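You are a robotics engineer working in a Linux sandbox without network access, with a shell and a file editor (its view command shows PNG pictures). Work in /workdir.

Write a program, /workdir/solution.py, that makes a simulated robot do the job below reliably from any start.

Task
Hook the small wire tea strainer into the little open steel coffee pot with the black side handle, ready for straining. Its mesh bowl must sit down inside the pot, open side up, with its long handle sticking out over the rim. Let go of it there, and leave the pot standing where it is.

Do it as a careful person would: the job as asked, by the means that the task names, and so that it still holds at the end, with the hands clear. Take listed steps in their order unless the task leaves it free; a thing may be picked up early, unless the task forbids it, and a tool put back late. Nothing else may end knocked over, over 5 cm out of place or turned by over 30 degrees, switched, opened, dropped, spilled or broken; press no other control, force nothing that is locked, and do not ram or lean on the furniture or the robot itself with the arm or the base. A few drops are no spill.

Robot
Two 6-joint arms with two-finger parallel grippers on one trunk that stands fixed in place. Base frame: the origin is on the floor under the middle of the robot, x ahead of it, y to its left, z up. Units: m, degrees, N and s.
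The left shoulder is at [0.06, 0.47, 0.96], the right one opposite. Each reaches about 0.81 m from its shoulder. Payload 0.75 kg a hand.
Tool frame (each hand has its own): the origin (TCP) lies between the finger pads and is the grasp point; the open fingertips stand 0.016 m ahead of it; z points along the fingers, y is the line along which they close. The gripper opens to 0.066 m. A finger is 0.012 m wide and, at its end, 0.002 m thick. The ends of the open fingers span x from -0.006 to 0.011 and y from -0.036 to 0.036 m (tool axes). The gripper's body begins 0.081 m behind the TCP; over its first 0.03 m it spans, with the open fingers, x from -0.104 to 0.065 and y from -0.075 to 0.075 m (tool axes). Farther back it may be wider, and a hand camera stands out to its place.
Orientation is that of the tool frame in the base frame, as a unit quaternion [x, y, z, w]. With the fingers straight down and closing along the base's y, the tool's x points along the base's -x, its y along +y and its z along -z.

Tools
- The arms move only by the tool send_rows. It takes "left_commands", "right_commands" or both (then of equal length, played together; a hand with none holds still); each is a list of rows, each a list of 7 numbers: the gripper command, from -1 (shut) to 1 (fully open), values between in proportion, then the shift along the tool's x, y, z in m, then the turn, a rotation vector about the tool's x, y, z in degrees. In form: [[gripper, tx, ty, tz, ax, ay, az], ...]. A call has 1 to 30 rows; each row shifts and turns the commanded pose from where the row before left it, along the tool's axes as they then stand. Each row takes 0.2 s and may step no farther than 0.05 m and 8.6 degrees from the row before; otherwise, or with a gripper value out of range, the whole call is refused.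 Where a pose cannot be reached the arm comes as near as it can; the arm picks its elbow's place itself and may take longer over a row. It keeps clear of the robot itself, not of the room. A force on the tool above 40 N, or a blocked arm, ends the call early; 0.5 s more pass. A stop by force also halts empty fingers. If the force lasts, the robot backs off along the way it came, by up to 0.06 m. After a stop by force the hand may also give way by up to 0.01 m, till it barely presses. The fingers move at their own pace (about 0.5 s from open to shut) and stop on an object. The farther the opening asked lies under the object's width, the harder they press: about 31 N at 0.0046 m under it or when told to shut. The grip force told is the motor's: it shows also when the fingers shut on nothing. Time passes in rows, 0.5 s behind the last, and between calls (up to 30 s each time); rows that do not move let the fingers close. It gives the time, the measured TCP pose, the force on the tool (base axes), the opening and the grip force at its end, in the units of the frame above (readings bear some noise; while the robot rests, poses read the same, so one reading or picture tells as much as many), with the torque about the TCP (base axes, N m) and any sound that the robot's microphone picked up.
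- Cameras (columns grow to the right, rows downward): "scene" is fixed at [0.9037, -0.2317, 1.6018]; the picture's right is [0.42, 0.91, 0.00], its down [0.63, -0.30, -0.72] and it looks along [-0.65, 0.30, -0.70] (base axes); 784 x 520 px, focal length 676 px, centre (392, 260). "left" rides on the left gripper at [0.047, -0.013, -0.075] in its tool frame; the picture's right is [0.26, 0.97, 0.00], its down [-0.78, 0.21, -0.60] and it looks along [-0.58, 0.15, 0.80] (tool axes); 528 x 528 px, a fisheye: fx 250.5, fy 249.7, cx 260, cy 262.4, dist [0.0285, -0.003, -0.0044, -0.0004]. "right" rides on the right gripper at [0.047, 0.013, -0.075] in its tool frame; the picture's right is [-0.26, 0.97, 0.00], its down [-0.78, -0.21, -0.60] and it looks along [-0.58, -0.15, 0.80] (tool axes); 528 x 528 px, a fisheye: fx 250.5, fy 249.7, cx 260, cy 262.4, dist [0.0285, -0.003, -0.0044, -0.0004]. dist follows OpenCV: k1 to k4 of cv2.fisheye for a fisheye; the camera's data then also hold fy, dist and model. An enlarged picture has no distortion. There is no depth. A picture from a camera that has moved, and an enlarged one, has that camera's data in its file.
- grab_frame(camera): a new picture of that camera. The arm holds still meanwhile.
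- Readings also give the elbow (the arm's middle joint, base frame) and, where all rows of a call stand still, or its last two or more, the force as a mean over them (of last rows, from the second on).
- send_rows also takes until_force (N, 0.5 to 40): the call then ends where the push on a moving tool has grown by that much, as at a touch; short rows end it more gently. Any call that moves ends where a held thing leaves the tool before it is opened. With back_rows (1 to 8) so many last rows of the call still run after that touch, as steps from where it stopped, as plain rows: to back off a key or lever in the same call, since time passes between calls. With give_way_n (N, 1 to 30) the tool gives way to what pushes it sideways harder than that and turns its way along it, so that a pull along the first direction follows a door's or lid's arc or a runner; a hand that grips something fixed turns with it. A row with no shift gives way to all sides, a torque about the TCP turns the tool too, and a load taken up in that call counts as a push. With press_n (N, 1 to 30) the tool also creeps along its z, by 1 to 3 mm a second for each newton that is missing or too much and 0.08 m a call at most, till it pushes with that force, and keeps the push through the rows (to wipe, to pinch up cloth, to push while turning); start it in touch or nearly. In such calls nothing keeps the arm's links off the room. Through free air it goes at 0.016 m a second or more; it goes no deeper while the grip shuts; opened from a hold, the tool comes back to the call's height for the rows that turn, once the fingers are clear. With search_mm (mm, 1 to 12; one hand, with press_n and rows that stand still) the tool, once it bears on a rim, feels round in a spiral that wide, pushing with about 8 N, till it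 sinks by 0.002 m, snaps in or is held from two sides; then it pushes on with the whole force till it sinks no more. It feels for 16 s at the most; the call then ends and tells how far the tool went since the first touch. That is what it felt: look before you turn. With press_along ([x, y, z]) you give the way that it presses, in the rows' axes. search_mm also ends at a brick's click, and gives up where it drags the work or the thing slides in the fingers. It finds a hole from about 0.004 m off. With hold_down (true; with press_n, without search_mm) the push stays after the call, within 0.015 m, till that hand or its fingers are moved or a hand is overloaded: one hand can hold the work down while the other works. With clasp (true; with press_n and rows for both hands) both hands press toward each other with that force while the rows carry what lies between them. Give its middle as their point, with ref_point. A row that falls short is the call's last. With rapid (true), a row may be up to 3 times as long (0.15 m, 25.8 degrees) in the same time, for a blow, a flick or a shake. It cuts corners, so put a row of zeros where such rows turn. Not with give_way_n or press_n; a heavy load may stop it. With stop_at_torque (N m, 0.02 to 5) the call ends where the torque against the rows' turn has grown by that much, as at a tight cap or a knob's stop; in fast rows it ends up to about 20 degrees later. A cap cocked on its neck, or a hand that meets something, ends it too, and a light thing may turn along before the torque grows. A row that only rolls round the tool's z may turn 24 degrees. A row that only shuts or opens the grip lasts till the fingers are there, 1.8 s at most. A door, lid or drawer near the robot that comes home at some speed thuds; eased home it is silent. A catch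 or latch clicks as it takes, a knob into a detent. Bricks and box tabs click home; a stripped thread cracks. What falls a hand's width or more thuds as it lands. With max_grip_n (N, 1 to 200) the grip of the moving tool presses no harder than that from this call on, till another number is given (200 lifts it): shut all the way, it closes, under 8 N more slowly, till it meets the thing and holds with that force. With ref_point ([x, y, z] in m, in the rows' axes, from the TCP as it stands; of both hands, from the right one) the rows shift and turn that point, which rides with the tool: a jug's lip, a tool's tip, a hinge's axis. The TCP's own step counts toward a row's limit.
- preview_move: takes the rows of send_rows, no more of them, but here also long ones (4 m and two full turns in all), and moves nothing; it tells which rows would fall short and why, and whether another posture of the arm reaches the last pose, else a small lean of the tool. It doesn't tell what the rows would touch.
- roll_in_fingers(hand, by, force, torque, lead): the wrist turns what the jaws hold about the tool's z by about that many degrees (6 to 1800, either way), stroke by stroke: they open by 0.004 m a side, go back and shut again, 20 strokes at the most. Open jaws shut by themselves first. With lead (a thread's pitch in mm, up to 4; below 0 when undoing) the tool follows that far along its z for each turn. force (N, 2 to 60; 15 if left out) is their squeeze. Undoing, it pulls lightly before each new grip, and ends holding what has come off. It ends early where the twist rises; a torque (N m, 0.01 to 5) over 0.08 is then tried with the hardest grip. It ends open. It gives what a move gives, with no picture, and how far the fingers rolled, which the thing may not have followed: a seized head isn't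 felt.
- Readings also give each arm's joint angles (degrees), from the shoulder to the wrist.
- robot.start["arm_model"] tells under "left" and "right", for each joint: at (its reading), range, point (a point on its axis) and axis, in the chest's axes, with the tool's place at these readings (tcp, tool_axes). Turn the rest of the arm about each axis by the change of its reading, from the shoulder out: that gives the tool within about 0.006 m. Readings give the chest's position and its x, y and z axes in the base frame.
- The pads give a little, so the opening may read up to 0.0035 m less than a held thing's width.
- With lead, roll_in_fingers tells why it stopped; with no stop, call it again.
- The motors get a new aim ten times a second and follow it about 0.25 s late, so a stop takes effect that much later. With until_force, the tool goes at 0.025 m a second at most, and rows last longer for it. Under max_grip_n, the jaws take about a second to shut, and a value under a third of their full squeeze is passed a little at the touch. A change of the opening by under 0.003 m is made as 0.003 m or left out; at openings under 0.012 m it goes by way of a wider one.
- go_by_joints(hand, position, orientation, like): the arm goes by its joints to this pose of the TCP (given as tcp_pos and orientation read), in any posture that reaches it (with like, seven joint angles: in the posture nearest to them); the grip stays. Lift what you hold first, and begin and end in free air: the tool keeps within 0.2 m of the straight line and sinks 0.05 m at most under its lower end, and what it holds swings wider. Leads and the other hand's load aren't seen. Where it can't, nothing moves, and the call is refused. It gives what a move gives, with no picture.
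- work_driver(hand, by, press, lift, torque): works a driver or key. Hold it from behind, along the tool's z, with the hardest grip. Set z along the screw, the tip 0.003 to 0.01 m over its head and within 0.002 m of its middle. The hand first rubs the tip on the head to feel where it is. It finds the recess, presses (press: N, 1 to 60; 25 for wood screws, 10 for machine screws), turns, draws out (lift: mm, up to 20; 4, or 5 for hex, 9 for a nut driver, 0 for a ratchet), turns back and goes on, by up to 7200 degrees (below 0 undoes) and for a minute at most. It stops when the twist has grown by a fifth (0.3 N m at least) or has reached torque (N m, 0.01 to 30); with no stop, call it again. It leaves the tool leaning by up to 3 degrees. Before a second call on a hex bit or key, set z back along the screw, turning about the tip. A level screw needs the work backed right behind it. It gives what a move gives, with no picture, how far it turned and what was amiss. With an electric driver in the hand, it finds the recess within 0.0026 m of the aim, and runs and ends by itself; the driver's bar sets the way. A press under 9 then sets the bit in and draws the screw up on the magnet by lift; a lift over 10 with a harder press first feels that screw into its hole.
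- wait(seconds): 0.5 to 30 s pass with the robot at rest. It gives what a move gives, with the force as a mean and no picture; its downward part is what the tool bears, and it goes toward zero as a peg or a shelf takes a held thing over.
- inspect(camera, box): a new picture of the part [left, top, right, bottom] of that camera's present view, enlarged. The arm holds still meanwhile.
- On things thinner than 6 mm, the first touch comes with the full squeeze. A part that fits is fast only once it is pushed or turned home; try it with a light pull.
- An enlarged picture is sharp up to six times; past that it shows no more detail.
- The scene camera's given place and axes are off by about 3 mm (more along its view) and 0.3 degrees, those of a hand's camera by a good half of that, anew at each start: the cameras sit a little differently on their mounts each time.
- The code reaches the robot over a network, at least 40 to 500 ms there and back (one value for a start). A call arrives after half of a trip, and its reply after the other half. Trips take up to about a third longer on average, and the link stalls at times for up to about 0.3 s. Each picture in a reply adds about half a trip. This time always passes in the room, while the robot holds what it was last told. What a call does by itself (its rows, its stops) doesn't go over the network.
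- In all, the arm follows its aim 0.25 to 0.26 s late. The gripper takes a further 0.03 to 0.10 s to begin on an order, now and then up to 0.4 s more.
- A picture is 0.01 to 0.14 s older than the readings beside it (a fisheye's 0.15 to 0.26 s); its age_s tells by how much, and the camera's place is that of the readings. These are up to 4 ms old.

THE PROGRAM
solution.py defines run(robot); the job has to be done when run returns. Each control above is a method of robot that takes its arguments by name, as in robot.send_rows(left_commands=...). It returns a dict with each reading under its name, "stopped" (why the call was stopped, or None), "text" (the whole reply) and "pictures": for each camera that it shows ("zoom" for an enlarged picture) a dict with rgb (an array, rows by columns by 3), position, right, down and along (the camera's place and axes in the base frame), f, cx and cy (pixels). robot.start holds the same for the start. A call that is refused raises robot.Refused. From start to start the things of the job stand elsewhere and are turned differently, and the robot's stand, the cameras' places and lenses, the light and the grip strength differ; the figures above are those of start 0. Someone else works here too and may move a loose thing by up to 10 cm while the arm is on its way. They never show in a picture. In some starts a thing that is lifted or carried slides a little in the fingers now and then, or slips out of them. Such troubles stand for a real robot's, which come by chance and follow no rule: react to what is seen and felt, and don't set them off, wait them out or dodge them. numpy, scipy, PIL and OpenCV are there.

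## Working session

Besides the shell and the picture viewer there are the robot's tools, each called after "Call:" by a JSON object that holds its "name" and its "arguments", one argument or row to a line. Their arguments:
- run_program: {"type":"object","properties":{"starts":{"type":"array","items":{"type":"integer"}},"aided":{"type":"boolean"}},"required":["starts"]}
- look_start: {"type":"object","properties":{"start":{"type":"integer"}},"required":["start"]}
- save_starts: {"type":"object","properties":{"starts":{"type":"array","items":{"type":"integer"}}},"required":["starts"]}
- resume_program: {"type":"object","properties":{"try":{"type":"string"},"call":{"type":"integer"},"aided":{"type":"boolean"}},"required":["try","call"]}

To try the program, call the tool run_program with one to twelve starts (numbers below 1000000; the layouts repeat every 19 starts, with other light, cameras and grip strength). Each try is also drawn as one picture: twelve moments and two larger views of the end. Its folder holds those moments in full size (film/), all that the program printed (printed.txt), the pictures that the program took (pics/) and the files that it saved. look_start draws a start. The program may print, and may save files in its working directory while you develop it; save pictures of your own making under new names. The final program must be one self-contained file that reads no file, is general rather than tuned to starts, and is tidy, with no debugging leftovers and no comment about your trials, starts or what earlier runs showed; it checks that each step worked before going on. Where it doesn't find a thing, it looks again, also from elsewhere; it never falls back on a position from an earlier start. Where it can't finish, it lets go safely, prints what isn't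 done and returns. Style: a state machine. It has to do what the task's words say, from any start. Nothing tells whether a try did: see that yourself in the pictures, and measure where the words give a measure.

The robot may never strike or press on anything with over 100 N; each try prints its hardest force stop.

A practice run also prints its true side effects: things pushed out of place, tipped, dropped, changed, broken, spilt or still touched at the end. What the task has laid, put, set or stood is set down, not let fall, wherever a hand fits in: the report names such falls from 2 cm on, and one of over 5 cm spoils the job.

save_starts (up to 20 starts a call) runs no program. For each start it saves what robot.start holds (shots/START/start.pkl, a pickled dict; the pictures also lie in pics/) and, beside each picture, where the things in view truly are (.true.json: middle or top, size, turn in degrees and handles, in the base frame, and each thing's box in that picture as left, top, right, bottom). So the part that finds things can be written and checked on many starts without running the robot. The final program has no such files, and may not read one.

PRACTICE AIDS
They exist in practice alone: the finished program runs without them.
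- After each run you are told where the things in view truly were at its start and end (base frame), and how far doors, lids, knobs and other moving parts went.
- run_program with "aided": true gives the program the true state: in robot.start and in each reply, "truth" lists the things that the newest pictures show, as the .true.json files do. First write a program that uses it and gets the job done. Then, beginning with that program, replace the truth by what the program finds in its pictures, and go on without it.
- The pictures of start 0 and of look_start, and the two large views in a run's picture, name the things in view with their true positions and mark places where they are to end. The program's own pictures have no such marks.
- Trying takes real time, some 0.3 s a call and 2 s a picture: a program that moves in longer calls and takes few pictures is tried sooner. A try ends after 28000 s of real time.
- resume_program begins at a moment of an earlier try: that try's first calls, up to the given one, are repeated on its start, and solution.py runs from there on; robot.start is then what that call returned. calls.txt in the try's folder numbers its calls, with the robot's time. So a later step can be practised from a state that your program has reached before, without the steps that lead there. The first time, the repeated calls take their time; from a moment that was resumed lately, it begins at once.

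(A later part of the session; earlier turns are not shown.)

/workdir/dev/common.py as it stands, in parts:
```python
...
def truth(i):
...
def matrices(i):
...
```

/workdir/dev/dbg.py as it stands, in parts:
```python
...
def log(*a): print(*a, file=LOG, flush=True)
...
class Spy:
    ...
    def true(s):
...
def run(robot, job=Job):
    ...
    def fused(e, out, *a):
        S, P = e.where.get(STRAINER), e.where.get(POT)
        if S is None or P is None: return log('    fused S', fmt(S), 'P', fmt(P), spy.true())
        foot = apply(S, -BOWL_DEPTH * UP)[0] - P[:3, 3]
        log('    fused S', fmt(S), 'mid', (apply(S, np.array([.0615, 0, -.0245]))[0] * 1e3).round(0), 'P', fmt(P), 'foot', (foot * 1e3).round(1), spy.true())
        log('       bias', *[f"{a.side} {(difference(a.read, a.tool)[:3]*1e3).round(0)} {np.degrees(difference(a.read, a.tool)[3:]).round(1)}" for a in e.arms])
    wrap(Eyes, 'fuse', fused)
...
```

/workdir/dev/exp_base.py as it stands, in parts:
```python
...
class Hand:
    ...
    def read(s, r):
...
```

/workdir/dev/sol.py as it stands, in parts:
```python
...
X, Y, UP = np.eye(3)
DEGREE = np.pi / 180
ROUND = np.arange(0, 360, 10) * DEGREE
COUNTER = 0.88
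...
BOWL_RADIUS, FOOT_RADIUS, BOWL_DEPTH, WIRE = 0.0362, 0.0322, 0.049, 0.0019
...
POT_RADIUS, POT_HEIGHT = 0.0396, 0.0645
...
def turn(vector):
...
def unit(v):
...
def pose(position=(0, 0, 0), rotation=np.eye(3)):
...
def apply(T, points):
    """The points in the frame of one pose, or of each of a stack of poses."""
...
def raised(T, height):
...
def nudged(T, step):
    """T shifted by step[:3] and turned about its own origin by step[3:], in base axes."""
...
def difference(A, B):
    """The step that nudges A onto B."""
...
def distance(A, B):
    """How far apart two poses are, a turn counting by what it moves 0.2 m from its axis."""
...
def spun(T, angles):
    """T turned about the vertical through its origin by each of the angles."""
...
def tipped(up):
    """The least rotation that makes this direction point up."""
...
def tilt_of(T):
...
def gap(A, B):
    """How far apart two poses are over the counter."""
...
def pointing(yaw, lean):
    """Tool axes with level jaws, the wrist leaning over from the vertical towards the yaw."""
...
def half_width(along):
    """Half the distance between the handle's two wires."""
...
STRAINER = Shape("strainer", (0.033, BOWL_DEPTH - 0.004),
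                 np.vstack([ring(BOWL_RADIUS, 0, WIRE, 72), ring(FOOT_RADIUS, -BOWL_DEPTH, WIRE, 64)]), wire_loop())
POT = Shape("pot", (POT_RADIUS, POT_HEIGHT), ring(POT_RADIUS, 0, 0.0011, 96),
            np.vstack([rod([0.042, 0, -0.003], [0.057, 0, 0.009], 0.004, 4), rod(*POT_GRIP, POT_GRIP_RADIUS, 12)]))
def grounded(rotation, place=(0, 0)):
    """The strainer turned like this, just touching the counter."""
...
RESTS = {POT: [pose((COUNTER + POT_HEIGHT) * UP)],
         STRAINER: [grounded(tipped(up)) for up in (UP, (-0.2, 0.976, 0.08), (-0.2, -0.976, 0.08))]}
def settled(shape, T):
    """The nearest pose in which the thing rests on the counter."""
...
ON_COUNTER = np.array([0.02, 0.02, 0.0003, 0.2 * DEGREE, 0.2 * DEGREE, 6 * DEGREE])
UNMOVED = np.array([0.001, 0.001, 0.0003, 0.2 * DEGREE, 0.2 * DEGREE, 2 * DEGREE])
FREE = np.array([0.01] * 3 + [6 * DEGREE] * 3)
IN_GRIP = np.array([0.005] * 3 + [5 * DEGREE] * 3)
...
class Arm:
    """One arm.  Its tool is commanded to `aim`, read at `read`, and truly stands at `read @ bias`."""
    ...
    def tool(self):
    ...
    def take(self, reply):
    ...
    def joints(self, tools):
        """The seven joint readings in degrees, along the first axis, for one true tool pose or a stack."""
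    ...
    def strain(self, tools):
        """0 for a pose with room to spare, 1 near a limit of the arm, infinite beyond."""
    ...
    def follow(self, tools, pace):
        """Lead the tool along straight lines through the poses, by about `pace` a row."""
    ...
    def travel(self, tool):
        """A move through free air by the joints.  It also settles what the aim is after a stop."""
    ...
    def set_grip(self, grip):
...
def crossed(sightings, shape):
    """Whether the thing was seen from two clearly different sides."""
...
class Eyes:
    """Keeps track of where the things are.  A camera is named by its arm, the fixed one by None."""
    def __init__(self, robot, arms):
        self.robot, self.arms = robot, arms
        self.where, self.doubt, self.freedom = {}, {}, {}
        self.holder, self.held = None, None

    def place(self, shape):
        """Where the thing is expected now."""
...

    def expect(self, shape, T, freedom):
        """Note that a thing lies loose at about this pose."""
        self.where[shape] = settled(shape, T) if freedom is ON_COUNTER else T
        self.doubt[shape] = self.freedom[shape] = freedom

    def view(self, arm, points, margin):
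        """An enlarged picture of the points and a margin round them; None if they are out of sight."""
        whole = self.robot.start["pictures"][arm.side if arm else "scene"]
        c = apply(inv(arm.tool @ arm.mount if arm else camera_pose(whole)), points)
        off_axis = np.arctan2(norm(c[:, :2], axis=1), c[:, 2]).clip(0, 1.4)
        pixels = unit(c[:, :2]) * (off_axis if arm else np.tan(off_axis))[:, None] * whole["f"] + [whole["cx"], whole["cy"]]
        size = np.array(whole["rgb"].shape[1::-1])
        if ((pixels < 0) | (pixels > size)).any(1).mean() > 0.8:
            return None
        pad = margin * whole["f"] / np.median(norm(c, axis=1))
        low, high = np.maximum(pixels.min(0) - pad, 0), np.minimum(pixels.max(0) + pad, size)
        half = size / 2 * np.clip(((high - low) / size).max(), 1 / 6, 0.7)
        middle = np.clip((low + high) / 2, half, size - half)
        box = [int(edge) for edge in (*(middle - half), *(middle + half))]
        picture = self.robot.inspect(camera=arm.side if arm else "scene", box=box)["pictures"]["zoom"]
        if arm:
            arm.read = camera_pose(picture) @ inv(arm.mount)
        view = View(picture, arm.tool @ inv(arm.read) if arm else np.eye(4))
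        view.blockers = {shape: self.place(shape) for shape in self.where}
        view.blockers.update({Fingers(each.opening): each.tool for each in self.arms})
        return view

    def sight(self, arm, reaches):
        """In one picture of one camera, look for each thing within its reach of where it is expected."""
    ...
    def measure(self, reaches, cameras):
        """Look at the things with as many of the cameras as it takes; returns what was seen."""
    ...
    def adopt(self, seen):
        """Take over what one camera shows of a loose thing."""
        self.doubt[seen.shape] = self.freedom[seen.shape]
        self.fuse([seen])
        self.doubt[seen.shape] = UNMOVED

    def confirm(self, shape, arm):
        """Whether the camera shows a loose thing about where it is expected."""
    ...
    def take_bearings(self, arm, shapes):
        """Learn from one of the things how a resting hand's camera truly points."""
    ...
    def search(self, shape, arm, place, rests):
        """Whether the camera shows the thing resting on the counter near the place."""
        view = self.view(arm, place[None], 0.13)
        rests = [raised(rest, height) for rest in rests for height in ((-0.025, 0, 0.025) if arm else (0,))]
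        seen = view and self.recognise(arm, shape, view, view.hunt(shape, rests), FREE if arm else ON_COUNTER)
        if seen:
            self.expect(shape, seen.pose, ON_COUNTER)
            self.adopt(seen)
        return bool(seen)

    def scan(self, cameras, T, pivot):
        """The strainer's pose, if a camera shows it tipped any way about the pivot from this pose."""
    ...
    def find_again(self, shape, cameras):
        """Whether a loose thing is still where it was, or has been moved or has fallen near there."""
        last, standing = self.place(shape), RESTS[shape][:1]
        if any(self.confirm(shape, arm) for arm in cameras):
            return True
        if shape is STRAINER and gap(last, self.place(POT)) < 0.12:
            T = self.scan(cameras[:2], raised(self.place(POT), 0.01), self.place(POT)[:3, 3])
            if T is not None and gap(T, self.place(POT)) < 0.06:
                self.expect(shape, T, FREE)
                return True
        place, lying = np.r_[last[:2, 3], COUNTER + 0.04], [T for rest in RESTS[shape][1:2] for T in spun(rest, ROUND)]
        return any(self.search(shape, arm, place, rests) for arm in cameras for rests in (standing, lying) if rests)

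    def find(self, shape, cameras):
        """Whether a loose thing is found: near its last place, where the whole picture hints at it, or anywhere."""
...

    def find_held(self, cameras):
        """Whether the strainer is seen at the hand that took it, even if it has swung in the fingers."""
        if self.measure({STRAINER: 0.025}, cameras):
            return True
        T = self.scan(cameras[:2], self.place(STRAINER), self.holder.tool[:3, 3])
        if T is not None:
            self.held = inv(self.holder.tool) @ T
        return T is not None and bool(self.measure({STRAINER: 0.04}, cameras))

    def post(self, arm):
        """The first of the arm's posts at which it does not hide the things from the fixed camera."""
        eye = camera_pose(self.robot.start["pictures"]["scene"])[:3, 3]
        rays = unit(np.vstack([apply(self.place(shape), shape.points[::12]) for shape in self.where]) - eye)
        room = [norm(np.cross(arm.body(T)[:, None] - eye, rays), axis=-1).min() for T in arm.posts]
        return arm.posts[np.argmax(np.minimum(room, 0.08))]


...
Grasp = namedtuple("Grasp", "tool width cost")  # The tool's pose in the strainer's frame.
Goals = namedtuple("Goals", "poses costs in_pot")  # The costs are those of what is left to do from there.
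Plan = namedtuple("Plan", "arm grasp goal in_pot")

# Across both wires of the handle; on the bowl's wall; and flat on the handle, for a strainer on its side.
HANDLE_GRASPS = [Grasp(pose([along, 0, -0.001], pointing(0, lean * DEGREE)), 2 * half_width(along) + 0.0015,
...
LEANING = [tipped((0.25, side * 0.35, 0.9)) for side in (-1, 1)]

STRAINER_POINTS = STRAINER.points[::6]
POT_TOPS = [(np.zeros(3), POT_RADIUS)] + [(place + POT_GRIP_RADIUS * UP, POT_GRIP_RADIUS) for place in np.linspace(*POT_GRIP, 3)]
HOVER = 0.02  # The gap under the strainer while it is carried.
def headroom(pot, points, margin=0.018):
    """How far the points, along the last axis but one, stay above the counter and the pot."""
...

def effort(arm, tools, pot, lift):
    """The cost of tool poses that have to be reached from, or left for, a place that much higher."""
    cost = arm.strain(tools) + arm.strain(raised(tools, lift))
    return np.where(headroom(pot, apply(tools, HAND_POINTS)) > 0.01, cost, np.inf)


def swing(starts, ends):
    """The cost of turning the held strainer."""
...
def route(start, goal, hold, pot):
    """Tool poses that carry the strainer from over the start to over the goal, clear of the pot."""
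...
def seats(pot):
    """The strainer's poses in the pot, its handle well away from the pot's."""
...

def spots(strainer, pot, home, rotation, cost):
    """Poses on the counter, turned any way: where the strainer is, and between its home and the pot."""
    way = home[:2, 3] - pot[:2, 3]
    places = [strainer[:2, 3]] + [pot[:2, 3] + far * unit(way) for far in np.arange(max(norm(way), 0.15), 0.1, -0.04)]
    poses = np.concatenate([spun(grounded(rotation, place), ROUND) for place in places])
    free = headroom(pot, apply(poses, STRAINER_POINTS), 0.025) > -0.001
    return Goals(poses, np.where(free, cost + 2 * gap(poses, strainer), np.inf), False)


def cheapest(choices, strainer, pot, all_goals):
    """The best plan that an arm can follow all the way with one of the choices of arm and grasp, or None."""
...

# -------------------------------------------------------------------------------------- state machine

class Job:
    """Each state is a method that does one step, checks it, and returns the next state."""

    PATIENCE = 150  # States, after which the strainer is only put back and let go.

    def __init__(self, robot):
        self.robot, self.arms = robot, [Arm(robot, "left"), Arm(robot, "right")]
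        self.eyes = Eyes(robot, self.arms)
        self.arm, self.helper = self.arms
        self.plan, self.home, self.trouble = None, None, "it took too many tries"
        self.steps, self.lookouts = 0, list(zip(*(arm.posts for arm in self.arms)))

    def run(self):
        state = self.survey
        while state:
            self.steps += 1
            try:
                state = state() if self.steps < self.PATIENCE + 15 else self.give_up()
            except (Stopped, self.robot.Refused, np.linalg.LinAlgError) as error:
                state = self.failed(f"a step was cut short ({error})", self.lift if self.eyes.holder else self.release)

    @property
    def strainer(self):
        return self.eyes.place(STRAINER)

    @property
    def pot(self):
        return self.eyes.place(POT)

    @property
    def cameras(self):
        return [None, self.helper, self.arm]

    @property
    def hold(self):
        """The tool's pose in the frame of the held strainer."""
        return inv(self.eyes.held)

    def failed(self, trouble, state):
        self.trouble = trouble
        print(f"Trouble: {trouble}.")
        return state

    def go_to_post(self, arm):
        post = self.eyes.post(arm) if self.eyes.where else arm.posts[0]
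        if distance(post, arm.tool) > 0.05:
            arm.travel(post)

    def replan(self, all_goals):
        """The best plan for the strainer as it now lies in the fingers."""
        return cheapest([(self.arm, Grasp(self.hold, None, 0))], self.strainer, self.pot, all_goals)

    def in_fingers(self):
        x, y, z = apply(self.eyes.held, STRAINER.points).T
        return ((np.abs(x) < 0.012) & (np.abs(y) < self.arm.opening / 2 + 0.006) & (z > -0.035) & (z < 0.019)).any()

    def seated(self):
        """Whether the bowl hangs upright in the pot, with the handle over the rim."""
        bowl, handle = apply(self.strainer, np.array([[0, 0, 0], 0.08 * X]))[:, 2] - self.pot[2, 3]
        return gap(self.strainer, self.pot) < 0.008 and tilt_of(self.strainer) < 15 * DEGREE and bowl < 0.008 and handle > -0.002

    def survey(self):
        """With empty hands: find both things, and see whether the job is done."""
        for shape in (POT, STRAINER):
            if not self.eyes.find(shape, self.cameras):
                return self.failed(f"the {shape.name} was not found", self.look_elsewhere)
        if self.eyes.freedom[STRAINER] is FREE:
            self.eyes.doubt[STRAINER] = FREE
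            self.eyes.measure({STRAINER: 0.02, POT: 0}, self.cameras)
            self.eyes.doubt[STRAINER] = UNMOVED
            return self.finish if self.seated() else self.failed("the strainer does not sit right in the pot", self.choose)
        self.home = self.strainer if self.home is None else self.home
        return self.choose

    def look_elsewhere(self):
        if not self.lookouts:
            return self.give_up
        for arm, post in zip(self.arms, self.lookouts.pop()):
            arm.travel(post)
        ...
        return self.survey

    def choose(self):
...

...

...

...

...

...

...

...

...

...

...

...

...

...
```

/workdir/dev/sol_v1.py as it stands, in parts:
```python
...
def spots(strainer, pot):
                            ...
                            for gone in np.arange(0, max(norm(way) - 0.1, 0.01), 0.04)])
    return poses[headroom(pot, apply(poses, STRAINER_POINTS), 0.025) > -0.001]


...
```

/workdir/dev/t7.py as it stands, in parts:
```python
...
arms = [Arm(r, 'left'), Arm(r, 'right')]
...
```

```bash
cd /workdir && cut -c1-170 runs/025_start5001/log.txt | grep -v "bias" | grep -B32 -A12 "TROUBLE" | grep -v " left t=\| right t="; echo ======; cut -c1-170 runs/025_start5003/log.txt | grep -v "bias\|fused" | grep -B12 -A22 "TROUBLE"
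```

```text
      #34 scene pot      q 0.45 ring 0.50 hdl 0.23 n  81 3.4px/mm d [-0.6 -3.   3.4] [-1.3  0.1  0. ]
      #35 right strainer q 0.41 ring 0.41 hdl 0.40 n 134 1.7px/mm d [-0.3 -1.3 -0.4] [-0.5  0.  -0.8]
      #35 right pot      q 0.42 ring 0.49 hdl 0.11 n  79 1.6px/mm d [ 1.3  2.2 -1.4] [ 0.3  0.1 -0.7]
    fused S [529.3 -20.2 974.7] yaw 127.7 tilt 1.2 mid [492.  29. 950.] P [529.9 -18.9 944.5] yaw -46.7 tilt 0.2 foot [  0.4  -1.  -18.8] 
      #37 scene strainer q 0.44 ring 0.43 hdl 0.45 n 142 3.6px/mm d [-0.9 -3.5  4.3] [ 0.2 -0.  -0.1]
      #37 scene pot      q 0.48 ring 0.52 hdl 0.25 n 112 3.5px/mm d [-0.4 -1.3  4.7] [ 4.6 -1.6  2. ]
      #38 right strainer q 0.42 ring 0.45 hdl 0.38 n 119 1.7px/mm d [ 0.5  0.6 -0. ] [-0.2  0.1 -0.2]
      #38 right pot      q 0.36 ring 0.42 hdl 0.15 n  79 1.6px/mm d [ 0.4  5.2 -1.7] [-0.   0.5  1.6]
    fused S [529.6 -20.7 956.8] yaw 127.8 tilt 1.3 mid [493.  28. 932.] P [530.  -16.3 944.7] yaw -46.1 tilt 0.2 foot [  0.7  -4.2 -36.8] 
      #40 scene strainer q 0.45 ring 0.45 hdl 0.46 n 148 3.6px/mm d [-1.3 -4.8  5.3] [ 0.2  0.  -0.1]
      #40 scene pot      q 0.47 ring 0.51 hdl 0.23 n 112 3.5px/mm d [ 0.5 -2.1  1. ] [1.7 0.4 0.7]
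      #41 right strainer q 0.45 ring 0.47 hdl 0.41 n 131 1.7px/mm d [-0.7 -1.3 -0.2] [ 0.1 -0.4 -0.7]
      #41 right pot      q 0.49 ring 0.53 hdl 0.25 n 112 1.6px/mm d [0.4 2.9 0.6] [-1.2 -0.  -1.7]
    fused S [529.1 -14.8 946.3] yaw 127.4 tilt 1.3 mid [492.  34. 922.] P [530.4 -17.  944.6] yaw -46.0 tilt 0.2 foot [ -0.2   2.8 -47.3] 
RELEASE call 41 t=42.4 open 0.0209 
RETREAT call 42 t=45.0 open 0.066 
SURVEY call 44 t=49.7 open 0.066 
      #45 scene pot      q 0.52 ring 0.57 hdl 0.25 n 112 4.1px/mm d [-0.9 -3.1  2.9] [ 1.1 -0.2  0.2]
    fused S [529.1 -14.8 938.3] yaw 127.4 tilt 1.3 mid [492.  34. 914.] P [529.9 -17.6 944.6] yaw -46.0 tilt 0.3 foot [  0.2   3.3 -55.3] 
      #46 scene strainer q 0.46 ring 0.48 hdl 0.42 n 144 3.5px/mm d [-0.8 -2.3  1. ] [-0.7  1.2  0.6]
    fused S [528.4 -16.4 938.4] yaw 128.0 tilt 0.1 mid [491.  32. 914.] P [529.9 -17.6 944.6] yaw -46.0 tilt 0.3 foot [ -1.5   1.1 -55.2] 
      #47 scene strainer q 0.48 ring 0.49 hdl 0.46 n 149 3.3px/mm d [-0.3 -1.1  1.3] [-0.2 -0.1 -0.2]
      #47 scene pot      q 0.52 ring 0.57 hdl 0.25 n 112 3.3px/mm d [-0.6 -2.2  2.6] [ 0.9 -0.5 -0.2]
      #48 right strainer q 0.25 ring 0.21 hdl 0.30 n 137 1.6px/mm d [ 1.1  0.4 -1.4] [-1.3  0.7  0.1]
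      #48 right pot      q 0.33 ring 0.34 hdl 0.26 n 112 1.6px/mm d [ 1.6  3.7 -1.6] [-0.2 -1.   0.8]
      #49 left  strainer q 0.47 ring 0.43 hdl 0.51 n 162 1.8px/mm d [-17.3 -14.7  11.2] [ 0.6  3.9 -2.5]
      #49 left  pot      q 0.08 ring 0.06 hdl 0.20 n 112 1.8px/mm d [-0.7 -2.3  2.7] [ 1.2  0.7 -0.6]
    fused S [527.8 -19.3 941.8] yaw 127.7 tilt 0.5 mid [490.  29. 918.] P [529.8 -17.5 944.6] yaw -46.1 tilt 0.3 foot [ -2.3  -1.7 -51.8] 
!!! TROUBLE the strainer does not sit right in the pot
CHOOSE call 49 t=49.7 open 0.066 
  plan left [100.   0.  -1.] z [-0.59  0.   -0.81] goal [529.8 -17.5 944.6] yaw 133.9 tilt 0.3 True
APPROACH call 49 t=49.7 open 0.066 
      #52 scene pot      q 0.52 ring 0.56 hdl 0.25 n 112 4.1px/mm d [-0.5 -2.7  3. ] [ 1.  -0.3 -0. ]
    fused S [527.8 -19.3 941.8] yaw 127.7 tilt 0.5 mid [490.  29. 918.] P [529.8 -17.5 944.7] yaw -46.2 tilt 0.4 foot [ -2.4  -1.6 -51.8] 
      #53 scene strainer q 0.45 ring 0.44 hdl 0.47 n 151 3.5px/mm d [ 0.   0.  -0.1] [-0.5 -0.6  0. ]
    fused S [527.8 -19.3 941.8] yaw 127.8 tilt 0.3 mid [490.  29. 917.] P [529.8 -17.5 944.7] yaw -46.2 tilt 0.4 foot [ -1.9  -2.  -51.9] 
      #54 right pot      q 0.52 ring 0.55 hdl 0.35 n 112 1.5px/mm d [ 19.4 -18.    4.6] [-1.4 -2.7 -3.7]
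    fused S [527.8 -19.3 941.8] yaw 127.8 tilt 0.3 mid [490.  29. 917.] P [529.8 -17.5 944.7] yaw -46.7 tilt 0.4 foot [ -1.9  -2.  -51.9] 
ALIGN call 54 t=56.0 open 0.066 
======
   right t=6.2 at [ 363. -340. 1228.] miss [ 3.1  0.1 -1.5] [-0.2  0.7  0.2] trim [0. 0. 0. 0. 0. 0. 0.] span 0.451 open 0.066
   left t=8.1 at [ 457.  170. 1034.] miss [ 0.4 -3.3 -4.5] [-0.   0.6  0.3] trim [0. 0. 0. 0. 0. 0. 0.] span 0.497 open 0.066
      #9 scene pot      q 0.59 ring 0.62 hdl 0.38 n 112 4.6px/mm d [1.7 0.1 2.1] [-0.3  0.7  0.4]
      #10 scene strainer q 0.58 ring 0.61 hdl 0.51 n 166 3.9px/mm d [ 1.6 -0.4  2. ] [0.5 0.6 0.3]
      #11 right pot      q 0.53 ring 0.59 hdl 0.16 n 112 1.4px/mm d [-9.9 20.  25.3] [ 4.2 -1.3 -0.5]
ALIGN call 11 t=8.1 open 0.066 
   left t=12.6 at [458. 174. 981.] miss [1.4 0.5 1.7] [-0.3 -0.3  0.1] trim [0.1 0.1 0.  0.  0.  0.1 0. ] span 0.467 open 0.066
      #13 left  strainer q 0.54 ring 0.59 hdl 0.44 n 196 1.5px/mm d [-1.6  4.7  0.4] [-5.3  2.4  2.6]
   left t=15.3 at [457. 172. 953.] miss [ 0.4 -0.6 -0.5] [-0.3 -0.   0. ] trim [ 0.1  0.   0.  -0.  -0.1  0.2  0. ] span 0.446 open 0.066
      #15 left  strainer q 0.53 ring 0.59 hdl 0.43 n 182 2.0px/mm d [ 1.9 -0.2  1.5] [1.3 0.8 0.7]
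   left t=17.7 at [455. 174. 930.] miss [-0.7  0.5  1.1] [ 0.1 -0.   0.1] trim [ 0.1  0.1  0.  -0.1 -0.   0.2 -0.1] span 0.444 open 0.066
GRIP call 16 t=17.7 open 0.066 
!!! TROUBLE the fingers did not get hold
RELEASE call 17 t=19.9 open 0.0019 
RETREAT call 18 t=22.1 open 0.066 
   left t=25.3 at [ 442.  174. 1028.] miss [-1.7 -0.4 -2.3] [ 0.   0.3 -0. ] trim [ 0.   0.1  0.  -0.2 -0.1  0.2 -0.1] span 0.478 open 0.066
   left t=27.3 at [ 365.  340. 1229.] miss [ 4.6  0.1 -1.3] [0.5 0.3 0.4] trim [0. 0. 0. 0. 0. 0. 0.] span 0.463 open 0.066
SURVEY call 20 t=27.3 open 0.066 
      #21 scene pot      q 0.59 ring 0.63 hdl 0.35 n 112 4.6px/mm d [2.  0.2 2.3] [-0.4  0.6  1. ]
      #22 scene strainer q 0.63 ring 0.62 hdl 0.65 n 163 3.9px/mm d [-0.2  5.9  2.1] [ 0.3  0.8 -8.5]
CHOOSE call 22 t=27.3 open 0.066 
  plan left [18. 31. -2.] z [ 0.37 -0.21 -0.91] goal [448.2 143.7 930.9] yaw 70.0 tilt 0.0 False
APPROACH call 22 t=27.3 open 0.066 
   left t=30.6 at [ 457.  182. 1044.] miss [-2.7  3.4  5.5] [-0.8 -0.1  0.1] trim [0. 0. 0. 0. 0. 0. 0.] span 0.489 open 0.066
      #24 scene pot      q 0.58 ring 0.62 hdl 0.35 n 112 4.6px/mm d [2.3 0.1 2.7] [-0.3  0.5 -0.1]
      #25 scene strainer q 0.63 ring 0.62 hdl 0.65 n 164 3.8px/mm d [ 1.2 -0.4  1.5] [ 0.6  0.7 -0. ]
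ALIGN call 25 t=30.6 open 0.066 
   left t=34.8 at [459. 177. 981.] miss [-0.6 -0.8  2.2] [-0.4 -0.1 -0.2] trim [ 0.   0.1  0.  -0.  -0.1  0.   0.1] span 0.462 open 0.066
      #27 left  strainer q 0.51 ring 0.57 hdl 0.41 n 194 1.5px/mm d [-0.5 -1.6  1.3] [-2.4 -1.7  0. ]
   left t=37.5 at [461. 178. 954.] miss [ 1.4 -0.3  0.2] [-0.  -0.3  0.4] trim [-0.   0.1  0.   0.   0.1  0.1 -0.2] span 0.440 open 0.066
      #29 left  strainer q 0.51 ring 0.57 hdl 0.42 n 184 2.0px/mm d [ 2.3 -0.1 -1. ] [1.6 0.  0.7]
   left t=40.1 at [460. 179. 929.] miss [0.3 0.5 0.2] [ 0.1 -0.  -0.1] trim [-0.   0.1  0.   0.   0.1  0.1 -0.1] span 0.436 open 0.066
GRIP call 30 t=40.1 open 0.066 
LIFT call 31 t=42.3 open 0.0026 
   left t=44.3 at [459. 178. 945.] miss [-1.   1.  -3.5] [0.4 0.7 0.1] trim [ 0.  -0.1  0.   0.1  0.  -0.1 -0.1] span 0.443 open 0.002
```

```bash
cd /workdir && grep -h "^LIFT\|^RELEASE\|^CARRY" runs/025_*/log.txt | awk '{print $6}' | sort -n | uniq -c | awk '{printf "%s:%s ", $2, $1}'; echo; cat > solution.py <<'E'
def run(robot):
    out = []
    for k in range(2):
        r = robot.send_rows(left_commands=[[-1,0,0,0,0,0,0]]*5, right_commands=[[-1,0,0,0,0,0,0]]*5)
        out += [r['left_opening'], r['right_opening'], r['left_finger_force']]
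        r = robot.send_rows(left_commands=[[-1,0,0,0,0,0,0]]*5, right_commands=[[-1,0,0,0,0,0,0]]*5)
        out += [r['left_opening'], r['right_opening']]
        r = robot.send_rows(left_commands=[[1,0,0,0,0,0,0]]*5, right_commands=[[1,0,0,0,0,0,0]]*5)
    print(out)
E
cd dev && cat > t10.py <<'E'
from t7 import *
import sol
from collections import Counter
rng = np.random.default_rng(0)
cases = []
for n in range(190):
    S, P = common.matrices(n % 19)
    for _ in range(100):
        d = unit(rng.normal(size=2))
        S2 = pose([*(P[:2, 3] + rng.uniform(0.09, 0.16) * d), 0], turn(rng.uniform(-np.pi, np.pi) * UP)) @ RESTS[STRAINER][1 + n % 2]
        if headroom(P, apply(S2, STRAINER.points), 0.005) > -0.002 and 0.41 < S2[0, 3] < 0.66: break
    cases.append((S2, P))
flip = pose(rotation=turn(np.pi * UP))
W = [Grasp(pose(turn(azimuth * UP) @ [BOWL_RADIUS, 0, -0.002], pointing(azimuth + side * np.pi / 2, lean * DEGREE)), 0.006, 0.3)
     for azimuth in np.arange(120, 241, 15) * DEGREE for side in (-1, 1) for lean in (35, 45, 55)]
Wf = [g._replace(tool=g.tool @ flip) for g in W]
F = [Grasp(pose([x, side * 0.009, 0], tipped(-side * Y) @ pointing(0, lean * DEGREE)), 0.002, ((lean - 20) / 40) ** 2) for x in (0.065,) for side in (-1, 1) for lean in (-30, -20, -10, 0, 10, 20, 30, 40)]
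Ff = [g._replace(tool=g.tool @ flip) for g in F]
for name, G in (('F', F), ('F+Ff', F + Ff), ('W', W), ('W+Wf', W + Wf), ('all', F + Ff + W + Wf)):
    pick = done = 0
    for S, P in cases:
        pick += any(np.isfinite(effort(a, S @ g.tool, P, 0.06)) for a in arms for g in G)
        goals = [spots(S, P, S, R, 0) for R in LEANING + [np.eye(3)]]
        done += cheapest(product(arms, G), S, P, goals) is not None
    print(name, pick, done, len(cases))
E
python t10.py
```

```text
0.0019:1 0.002:2 0.0025:1 0.0026:1 0.0027:2 0.0068:3 0.0174:3 0.0177:2 0.0178:1 0.0181:8 0.0197:5 0.02:1 0.0201:12 0.0202:6 0.0206:14 0.0207:4 0.0208:2 0.0209:5 0.0213:3 0.0231:3 
F 80 70 190
F+Ff 84 74 190
W 76 69 190
W+Wf 93 89 190
all 122 111 190
```

Call:
{"name": "run_program", "arguments": {
  "starts": [5003,1],
  "aided": true
}}

```text
start 5003: the program ran to its end; ended at 13 s after 6 calls; force stops 0; side effects: none; picture: runs/026_start5003/film.png
truly, at the start (base frame, m): tea strainer middle [0.511, 0.162, 0.906], turned 20.0 degrees; coffee pot top [0.441, -0.041, 0.884], turned -92.0 degrees; little coffee pot middle [0.44, -0.072, 0.931], turned -92.0 degrees
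truly, at the end (base frame, m): tea strainer middle [0.511, 0.162, 0.906], turned 20.0 degrees; coffee pot top [0.441, -0.041, 0.884], turned -92.0 degrees; little coffee pot middle [0.44, -0.072, 0.931], turned -92.0 degrees
[0.0, 0.0, 26.3, 0.0, 0.0, 0.0, 0.0, 23.1, 0.0, 0.0]

start 1: the program ran to its end; ended at 11 s after 6 calls; force stops 0; side effects: none; picture: runs/026_start1/film.png
truly, at the start (base frame, m): tea strainer middle [0.44, 0.303, 0.906], turned 95.0 degrees; coffee pot top [0.437, 0.039, 0.884], turned -2.0 degrees; little coffee pot middle [0.468, 0.038, 0.931], turned -2.0 degrees
truly, at the end (base frame, m): tea strainer middle [0.44, 0.303, 0.906], turned 95.0 degrees; coffee pot top [0.437, 0.039, 0.884], turned -2.0 degrees; little coffee pot middle [0.468, 0.038, 0.931], turned -2.0 degrees
[0.0, 0.0, 26.1, 0.0, 0.0, 0.0, 0.0, 25.8, 0.0, 0.0]
```

```bash
cd /workdir && cp dev/sol.py dev/sol_v2.py && python - <<'E'
s=open('dev/sol.py').read()
def rep(a,b,n=1):
    global s
    assert s.count(a)==n, (a, s.count(a))
    s=s.replace(a,b)
def between(a,b,new):
    global s
    i=s.index(a); j=s.index(b,i)
    s=s[:i]+new+s[j:]

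# ---- eyes
rep("self.where, self.doubt, self.freedom = {}, {}, {}","self.where, self.doubt = {}, {}")
between("    def expect(self","    def view(self",'''    def on_pot(self, shape, T):
        return shape is STRAINER and gap(T, self.where[POT]) < POT_RADIUS + FOOT_RADIUS

    def freedom(self, shape):
        return FREE if self.on_pot(shape, self.where[shape]) else ON_COUNTER

    def expect(self, shape, T):
        """Note that a thing lies loose at about this pose."""
        self.where[shape] = T if self.on_pot(shape, T) else settled(shape, T)
        self.doubt[shape] = self.freedom(shape)
        if shape is STRAINER:
            self.holder = None

''')
rep("self.doubt[seen.shape] = self.freedom[seen.shape]","self.doubt[seen.shape] = self.freedom(seen.shape)")
rep("            self.expect(shape, seen.pose, ON_COUNTER)\n","            self.expect(shape, seen.pose)\n")
rep('''            if T is not None and gap(T, self.place(POT)) < 0.06:
                self.expect(shape, T, FREE)
''','''            if T is not None and self.on_pot(shape, T):
                self.expect(shape, T)
''')
between("    def find_held(self","    def post(self",'''    def find_held(self, cameras):
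        """Whether the strainer is seen at the hand that took it, even if it has swung in the fingers."""
        seen = self.measure({STRAINER: 0.025}, cameras)
        if not seen:
            T = self.scan(cameras[:2], self.place(STRAINER), self.holder.tool[:3, 3])
            if T is None:
                return False
            self.held = inv(self.holder.tool) @ T
        return crossed(seen, STRAINER) or bool(seen + self.measure({STRAINER: 0.06}, cameras[::-1]))

''')

# ---- planning
between("# Across both wires of the handle;","STRAINER_POINTS =",'''# Across both wires of the handle, or on the bowl's wall, which also serves for a strainer on its side.
HANDLE_GRASPS = [Grasp(pose([along, 0, -0.001], pointing(0, lean * DEGREE)), 2 * half_width(along) + 0.0015,
                       ((along - 0.1) / 0.05) ** 2 + ((lean - 36) / 30) ** 2)
                 for along in (0.09, 0.1, 0.11, 0.12, 0.13) for lean in (18, 24, 30, 36, 42, 47)]
WALL_GRASPS = [Grasp(pose(turn(azimuth * UP) @ [BOWL_RADIUS, 0, -0.002], pointing(azimuth + side * np.pi / 2, lean * DEGREE)),
                     0.0042, 0.3 + ((lean - 25) / 40) ** 2)
               for azimuth in np.arange(60, 301, 15) * DEGREE for side in (-1, 1) for lean in (-55, -45, -35, 15, 25, 35, 45, 55)]

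''')
between("def spots(","# -------------------------------------------------------------------------------------- state",'''def spots(strainer, pot, home, rotation=np.eye(3)):
    """Poses on the counter, turned any way: where the strainer is, and between its home and the pot."""
    way = home[:2, 3] - pot[:2, 3]
    places = [strainer[:2, 3]] + [pot[:2, 3] + far * unit(way) for far in np.arange(max(norm(way), 0.15), 0.1, -0.04)]
    poses = np.concatenate([spun(grounded(rotation, place), ROUND) for place in places])
    return poses[headroom(pot, apply(poses, STRAINER_POINTS), 0.025) > -0.001]


def cheapest(choices, strainer, pot, all_goals):
    """The best plan that can be followed all the way with one of the choices of arm and grasp, or None."""
    options = []
    for (arm, grasp), goals in product(choices, all_goals):
        put = effort(arm, goals.poses @ grasp.tool, pot, BOWL_DEPTH + HOVER if goals.in_pot else 2 * HOVER)
        costs = grasp.cost + swing(strainer, goals.poses) + put + goals.costs
        options += [(costs[k], Plan(arm, grasp, goals.poses[k], goals.in_pot))
                    for k in np.argsort(costs)[:12] if np.isfinite(costs[k])]
    for _, plan in sorted(options, key=first):
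        tools = route(strainer, plan.goal, plan.grasp.tool, pot)
        if np.isfinite(plan.arm.strain(tools[1:])).all() and np.abs(np.diff(plan.arm.joints(tools))).max() < 60:
            return plan
    return None


def make_plan(arms, strainer, pot, home):
    """The cheapest next carry: into the pot, or to a spot from where that can be done."""
    ends, stops = seats(pot), spots(strainer, pot, home)
    turning = swing(stops[:, None], ends.poses)
    onward = np.min([grasp.cost + effort(arm, stops @ grasp.tool, pot, 0.06)
                     + (turning + effort(arm, ends.poses @ grasp.tool, pot, BOWL_DEPTH + HOVER)).min(1)
                     for arm, grasp in product(arms, HANDLE_GRASPS)], 0)
    choices = [(arm, grasp._replace(cost=grasp.cost + effort(arm, strainer @ grasp.tool, pot, 0.06)))
               for arm, grasp in product(arms, HANDLE_GRASPS + WALL_GRASPS)]
    choices = [(arm, grasp) for arm, grasp in choices if np.isfinite(grasp.cost)]
    return cheapest(choices, strainer, pot, [ends, Goals(stops, 1.5 + 2 * gap(stops, strainer) + onward, False)])


''')

# ---- job
between("class Job:","def run(robot):",'''class Job:
    """Each state is a method that does one step, checks it, and returns the next state."""

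    PATIENCE = 150  # States, after which the strainer is only put back and let go.

    def __init__(self, robot):
        self.robot, self.arms = robot, [Arm(robot, "left"), Arm(robot, "right")]
        self.eyes = Eyes(robot, self.arms)
        self.arm, self.helper = self.arms
        self.lookouts = list(zip(*(arm.posts for arm in self.arms)))
        self.plan, self.home, self.trouble = None, None, "it took too many tries"
        self.steps, self.mishaps = 0, 0

    def run(self):
        state = self.survey
        while state:
            self.steps += 1
            try:
                state = state() if self.steps < self.PATIENCE + 15 else self.give_up()
            except (Stopped, self.robot.Refused, np.linalg.LinAlgError) as error:
                state = self.failed(f"a step was cut short ({error})", self.lift if self.eyes.holder else self.release)

    @property
    def strainer(self):
        return self.eyes.place(STRAINER)

    @property
    def pot(self):
        return self.eyes.place(POT)

    @property
    def cameras(self):
        return [None, self.helper, self.arm]

    @property
    def hold(self):
        """The tool's pose in the frame of the held strainer."""
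        return inv(self.eyes.held)

    def failed(self, trouble, state):
        self.trouble, self.mishaps = trouble, self.mishaps + 1
        print(f"Trouble: {trouble}.")
        return state

    def go_to_post(self, arm):
        post = self.eyes.post(arm) if self.eyes.where else arm.posts[0]
        if distance(post, arm.tool) > 0.05:
            arm.travel(post)

    def before_grasp(self, back):
        """The tool's pose this far from the planned grasp, upwards and out of the bowl's opening."""
        return pose(back * unit(UP + self.strainer[:3, 2])) @ self.strainer @ self.plan.grasp.tool

    def replan(self, *all_goals):
        """The best plan for the strainer as it now lies in the fingers, or None."""
        return cheapest([(self.arm, Grasp(self.hold, self.arm.opening, 0))], self.strainer, self.pot, all_goals)

    def lost(self, seen):
        """Whether the fingers are as good as shut and nothing of the strainer is seen between them."""
        x, y, z = apply(self.eyes.held, STRAINER.points).T
        between = (np.abs(x) < 0.012) & (np.abs(y) < 0.008) & (z > -0.035) & (z < 0.019)
        return self.arm.opening < 0.004 and not (seen and between.any())

    def seated(self):
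        """Whether the bowl hangs upright in the pot, with the handle over the rim."""
        bowl, handle = apply(self.strainer, np.array([[0, 0, 0], 0.08 * X]))[:, 2] - self.pot[2, 3]
        return gap(self.strainer, self.pot) < 0.008 and tilt_of(self.strainer) < 15 * DEGREE and bowl < 0.008 and handle > -0.002

    def survey(self):
        """With empty hands: find both things, and see whether the job is done."""
        for shape in (POT, STRAINER):
            if not self.eyes.find(shape, self.cameras):
                return self.failed(f"the {shape.name} was not found", self.look_elsewhere)
        if self.home is None:
            self.home = self.strainer
        return self.check if self.eyes.on_pot(STRAINER, self.strainer) else self.choose

    def look_elsewhere(self):
        if not self.lookouts:
            return self.give_up
        for arm, post in zip(self.arms, self.lookouts.pop()):
            arm.travel(post)
            self.eyes.take_bearings(arm, list(self.eyes.where))
        return self.survey

    def check(self):
        self.eyes.doubt[STRAINER] = FREE
        self.eyes.measure({STRAINER: 0.02, POT: 0}, self.cameras)
        self.eyes.doubt[STRAINER] = UNMOVED
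        return self.finish if self.seated() else self.failed("the strainer does not sit right in the pot", self.choose)

    def choose(self):
        if self.steps > self.PATIENCE:
            return self.give_up
        self.plan = make_plan(self.arms, self.strainer, self.pot, self.home)
        if self.plan is None:
            return self.failed("no grasp brings the strainer to the pot", self.give_up)
        self.arm, self.helper = sorted(self.arms, key=lambda arm: arm is not self.plan.arm)
        return self.approach

    def approach(self):
        eyes = self.eyes
        self.go_to_post(self.helper)
        self.arm.travel(raised(self.before_grasp(0.05), 0.06))
        unseen = [shape for shape in (POT, STRAINER) if not eyes.confirm(shape, None)]
        eyes.take_bearings(self.helper, sorted((POT, STRAINER), key=lambda shape: shape in unseen))
        for shape in unseen:
            if not eyes.confirm(shape, self.helper):
                return self.failed(f"the {shape.name} is no longer seen at its place", self.retreat)
        return self.align

    def align(self):
        """Come round the grasp in stages, all but the last corrected by the hand's own camera."""
        stages = [(0.05, 0.04, 15 * DEGREE), (0.025, 0.006, 3 * DEGREE), (0.0, 0.004, 2.5 * DEGREE)]
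        arm, stage = self.arm, 0
        for _ in range(9):
            back, shift, angle = stages[stage]
            arm.follow([self.before_grasp(back)], 0.008)
            if back:
                seen = self.eyes.sight(arm, {STRAINER: 0.04 if stage == 0 else 0.01})
                if not seen:
                    return self.failed("the hand's camera does not see the strainer", self.retreat)
                arm.bias = inv(arm.read) @ self.strainer @ inv(seen[0].pose) @ arm.tool
            error = difference(arm.tool, self.before_grasp(back))
            if norm(error[:3]) < shift and norm(error[3:]) < angle:
                stage += 1
                if stage == len(stages):
                    return self.grip
        return self.failed("the hand does not come into line", self.retreat)

    def grip(self):
        self.arm.set_grip(-1.0)
        if abs(self.arm.opening - self.plan.grasp.width) > 0.004:
            return self.failed("the fingers did not get hold", self.release)
        self.eyes.held = inv(self.arm.tool) @ self.strainer
        self.eyes.holder, self.eyes.doubt[STRAINER], self.mishaps = self.arm, IN_GRIP, 0
        return self.lift

    def lift(self):
        """Raise the strainer clear of what is under it, and see how it lies in the fingers."""
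        for _ in range(4):
            room = headroom(self.pot, apply(self.strainer, STRAINER_POINTS))
            if room < HOVER / 2 or self.arm.adrift:
                self.arm.follow([raised(self.arm.tool, max(HOVER - room, 0.005))], 0.008)
            seen = self.eyes.find_held(self.cameras)
            if self.lost(seen):
                return self.failed("the strainer has left the fingers", self.release)
            if not seen:
                return self.failed("the held strainer is not seen", self.put_back)
            if headroom(self.pot, apply(self.strainer, STRAINER_POINTS)) > HOVER / 2:
                return self.carry if self.mishaps < 4 and self.steps < self.PATIENCE else self.put_back
        return self.failed("the strainer does not come along", self.release)

    def carry(self):
        """Go one leg of the way, after a fresh look at the pot."""
        if not self.eyes.find(POT, self.cameras):
            return self.failed("the pot was not found", self.put_back)
        spot = self.plan.goal[None]
        plan = self.replan(seats(self.pot) if self.plan.in_pot else Goals(spot[clear(spot, self.pot, 0.018)], 0, False))
        if plan is None:
            return self.failed("the goal is out of reach with this hold", self.put_back)
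        self.plan, tools = plan, route(self.strainer, plan.goal, self.hold, self.pot)
        leg = list(takewhile(lambda tool: gap(tool, tools[0]) < 0.15, tools))
        self.arm.follow(leg, 0.015)
        if len(leg) < len(tools):
            return self.lift
        return self.insert if plan.in_pot else self.set_down

    def insert(self):
        """Lower the bowl in stages, each checked against the pot's rim from several sides."""
        stages = [(BOWL_DEPTH + HOVER, 0.025), (BOWL_DEPTH + 0.008, 0.002), (0.03, 0.003), (0.008, 0.009)]
        stage = 0
        for _ in range(12):
            height, tolerance = stages[stage]
            depth = min(height, BOWL_DEPTH)
            if stage:
                level = tilt_of(self.strainer) < 2.5 * DEGREE or stage > 1
                axes = (self.strainer if level else self.plan.goal)[:3, :3]
                self.arm.follow([pose(self.pot[:3, 3] + (height - depth) * UP + depth * axes[:, 2], axes) @ self.hold], 0.007)
            seen = self.eyes.measure({STRAINER: 0.012 if stage else 0.025, POT: 0 if stage else 0.01}, self.cameras)
            if not any(a.arm is b.arm for a, b in combinations(seen, 2)):
                return self.failed("strainer and pot are not seen together", self.lift)
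            entering = apply(self.strainer, -depth * UP)[0] - self.pot[:3, 3] - (height - depth) * UP
            if tilt_of(self.strainer) > 9 * DEGREE or (stage > 1 and np.abs(entering).max() > 0.009) or self.lost(False):
                return self.failed("the strainer has shifted in the fingers", self.lift)
            if norm(entering[:2]) < tolerance and (tilt_of(self.strainer) < 5 * DEGREE or stage != 1):
                stage += 1
                if stage == len(stages):
                    self.eyes.expect(STRAINER, raised(self.strainer, self.pot[2, 3] - self.strainer[2, 3]))
                    return self.release
        return self.failed("the bowl does not come into line with the pot", self.lift)

    def put_back(self):
        """Take the strainer to the counter near its home, upright if the hold allows."""
        upright, as_held = (spots(self.strainer, self.pot, self.home, R) for R in (np.eye(3), tipped(self.strainer[2, :3])))
        self.plan = (self.replan(Goals(upright, 2 * gap(upright, self.home), False))
                     or self.replan(Goals(as_held, 2 * gap(as_held, self.home), False))
                     or self.plan._replace(goal=grounded(self.strainer[:3, :3], self.home[:2, 3]), in_pot=False))
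        self.arm.follow(list(route(self.strainer, self.plan.goal, self.hold, self.pot)), 0.015)
        return self.set_down

    def set_down(self):
        for height in (0.018, 0.003):
            if self.lost(self.eyes.find_held(self.cameras)):
                return self.failed("the strainer has left the fingers", self.release)
            goal = self.plan.goal
            if not self.replan(Goals(goal[None], 0, False)):
                goal = grounded(self.strainer[:3, :3], self.strainer[:2, 3])
            self.arm.follow([raised(goal, height) @ self.hold], 0.007)
        return self.release

    def release(self):
        if self.eyes.holder:
            self.eyes.expect(STRAINER, self.strainer)
        self.arm.set_grip(1.0)
        return self.retreat

    def retreat(self):
        """Draw the open hand back and up, and out of the cameras' way."""
        back = self.arm.tool @ pose(-0.03 * UP)
        self.arm.follow([back, raised(back, max(COUNTER + 0.15 - back[2, 3], 0))], 0.012)
        self.go_to_post(self.arm)
        return self.survey

    def finish(self):
        print("Done: the strainer sits in the pot.")

    def give_up(self):
        with suppress(Stopped, self.robot.Refused):
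            if self.eyes.holder:
                self.release()
                self.retreat()
        print(f"Not done: the strainer is not hooked into the pot, because {self.trouble}.")


''')
rep('''    return poses[headroom(pot, apply(poses, STRAINER_POINTS), 0.025) > -0.001]
''','''    return poses[clear(poses, pot, 0.025)]
''')
rep('''def effort(arm''','''def clear(poses, pot, margin):
    """At which of these poses on the counter the strainer keeps that far from the pot."""
    return headroom(pot, apply(poses, STRAINER_POINTS), margin) > -0.001


def effort(arm''')
open('dev/sol.py','w').write(s)
d=open('dev/dbg.py').read()
d=d.replace("""        log('       bias', *[""","""        if e.holder: log('       held', (inv(e.held)[:3, 3] * 1e3).round(1), 'z', inv(e.held)[:3, 2].round(2), 'y', inv(e.held)[:3, 1].round(2))
        log('       bias', *[""")
open('dev/dbg.py','w').write(d)
E
cd dev && python t7.py && python t8.py
```

```text
0 [0.57 0.09] 155 [ 0.48 -0.12] 86 ['lF>pot'] 0.38
1 [0.45 0.24] 95 [0.44 0.04] -2 ['lF>pot'] 0.7
2 [0.58 0.08] 154 [ 0.51 -0.15] 105 ['lF>pot'] 0.4
3 [0.62 0.1 ] 141 [ 0.44 -0.03] -95 ['lF>pot'] 0.43
4 [0.43 0.23] 28 [ 0.53 -0.02] -48 ['lF>pot'] 0.87
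5 [0.53 0.09] 88 [ 0.45 -0.03] -46 ['lF>pot'] 0.38
6 [0.45 0.14] 20 [ 0.44 -0.04] -92 ['lF>0cm,50', 'lF>pot'] 1.2
7 [0.52 0.26] 86 [ 0.47 -0.12] 166 ['lF>pot'] 1.1
8 [0.58 0.34] 161 [ 0.57 -0.14] -99 ['lF>pot'] 0.99
9 [0.61 0.11] 76 [ 0.53 -0.05] -162 ['lF>0cm,34', 'lF>pot'] 0.71
10 [0.53 0.22] -167 [ 0.5 -0.1] 176 ['lF>pot'] 0.79
11 [0.54 0.18] 147 [ 0.61 -0.08] -128 ['lF>pot'] 0.62
12 [0.56 0.27] 136 [0.46 0.04] -134 ['lF>pot'] 0.65
13 [0.61 0.23] -100 [ 0.52 -0.16] -37 ['lF>12cm,-30', 'rF>pot'] 1.26
14 [0.57 0.13] 109 [ 0.52 -0.09] 114 ['lF>pot'] 0.43
15 [0.61 0.08] 115 [ 0.48 -0.06] 160 ['lF>pot'] 0.39
16 [0.47 0.07] 79 [ 0.59 -0.04] -85 ['lF>pot'] 0.54
17 [0.59 0.18] -146 [ 0.54 -0.1 ] 86 ['lF>pot'] 0.49
18 [0.61 0.16] 108 [ 0.55 -0.02] -40 ['lF>pot'] 0.43
moved Counter({'lF': 67, 'lF lF': 15, 'lF rF': 9, 'rF': 3, 'NONE': 1})
   (15, array([0.65, 0.  ]), 173, array([ 0.48, -0.06]), 160, ['NONE'])
lying Counter({'NONE': 58, 'lF lF': 17, 'rF rF': 15, 'rF lF': 3, 'lF rF': 2})
   (0, array([0.58, 0.  ]), -30, array([ 0.48, -0.12]), 86, ['NONE'])
   (1, array([ 0.49, -0.04]), 8, array([0.44, 0.04]), -2, ['NONE'])
   (2, array([ 0.65, -0.11]), -26, array([ 0.51, -0.15]), 105, ['NONE'])
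   (3, array([ 0.42, -0.16]), -1, array([ 0.44, -0.03]), -95, ['NONE'])
   (4, array([0.54, 0.11]), -30, array([ 0.53, -0.02]), -48, ['NONE'])
   (6, array([ 0.52, -0.11]), -115, array([ 0.44, -0.04]), -92, ['NONE'])
   (7, array([ 0.59, -0.17]), 69, array([ 0.47, -0.12]), 166, ['NONE'])
   (9, array([ 0.56, -0.15]), 44, array([ 0.53, -0.05]), -162, ['NONE'])
```

```bash
cd /workdir && cat > dev/faults.py <<'E'
"""Fault injection: the fault is chosen by layout from dev/faults.txt."""
import numpy as np, common, dbg, sol
from sol import *
from dbg import log
def layout(robot):
    s = [t for t in robot.start['truth'] if t['name'] == 'tea strainer'][0]
    return int(np.argmin([norm(np.array(common.truth(i)['tea strainer']['centre']) - s['centre']) for i in range(19)]))
def run(robot):
    spec = eval(open('/workdir/dev/faults.txt').read())[layout(robot)]
    print('FAULT', spec)
    spec = [list(f) for f in spec]
    class Faulty(Job):
        counts = {}
        def hit(self, when):
            self.counts[when] = self.counts.get(when, 0) + 1
            for w, n, what, *args in spec:
                if w == when and n == self.counts[when]:
                    log('*** FAULT', w, n, what, args); getattr(self, 'f_' + what)(*args); log('*** after', self.robot.true())
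        def rows(self, g, n, **k):
            self.arm.take(self.robot.send_rows(**{self.arm.side + '_commands': [[g, 0, 0, 0, 0, 0, 0]] * n}, **k))
        def peek(self): self.eyes.view(None, self.pot[None, :3, 3], 0.2)
        def f_belief(self, name, dx, dy, dyaw=0):
            shape = POT if name == 'P' else STRAINER
            self.eyes.where[shape] = nudged(self.eyes.where[shape], np.r_[dx, dy, 0, 0, 0, dyaw * DEGREE])
        def f_slide(self, n): self.rows(-1, n, max_grip_n=1); self.rows(-1, 4, max_grip_n=200); self.peek()
        def f_slip(self): self.rows(0.3, 3); self.rows(-1, 4); self.peek()
        def f_slipat(self, dx, dy, h):
            T = pose(self.pot[:3, 3] + [dx, dy, BOWL_DEPTH + h], self.strainer[:3, :3])
            self.arm.follow(list(route(self.strainer, T, self.hold, self.pot)) + [T @ self.hold], 0.015); self.f_slip()
        def f_blind(self):
            view = self.eyes.view
            self.eyes.view = lambda arm, *a: view(arm, *a) if arm else None
        def f_blindhelper(self):
            view = self.eyes.view
            self.eyes.view = lambda arm, *a: view(arm, *a) if arm is not self.helper else None
        def f_stop(self):
            send = self.robot.send_rows
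            def once(**k):
                del self.robot.send_rows
                k = {a: b[:len(b) // 2] for a, b in k.items()}
                return {**send(**k), 'stopped': 'pretended force'}
            self.robot.send_rows = once
        def replan(self, *a):
            self.hit('replan'); return Job.replan(self, *a)
    def hook(name):
        def state(self):
            self.hit(name); return getattr(Job, name)(self)
        setattr(Faulty, name, state)
    for name in ('survey', 'choose', 'approach', 'align', 'grip', 'lift', 'carry', 'insert', 'set_down', 'release', 'retreat'): hook(name)
    dbg.run(robot, Faulty)
E
cat > dev/faults.txt <<'E'
{0: [('choose', 1, 'belief', 'S', -0.05, 0.08, 20)],
 1: [('align', 1, 'belief', 'S', 0.02, 0.025)],
 2: [('choose', 1, 'belief', 'P', 0.06, -0.07, 30)],
 3: [('replan', 1, 'belief', 'P', 0.03, -0.06)],
 5: [('carry', 1, 'slide', 8)],
 7: [('insert', 1, 'slide', 8)],
 10: [('carry', 2, 'slip')],
 11: [('insert', 1, 'slip')],
 12: [('choose', 1, 'blind')],
 14: [('carry', 1, 'stop')],
 15: [('survey', 1, 'blind')],
 16: [('grip', 1, 'belief', 'S', 0, 0), ('align', 1, 'stop')],
}
E
cat > solution.py <<'E'
import sys; sys.path.insert(0,'/workdir/dev')
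from faults import run
E
cd dev && python - <<'E'
from t7 import *
S,P=common.matrices(0)
print(cheapest([(arms[0],HANDLE_GRASPS[8])],S,P,[Goals(S[None][:0],0,False)]))
E
```

```text
None
```

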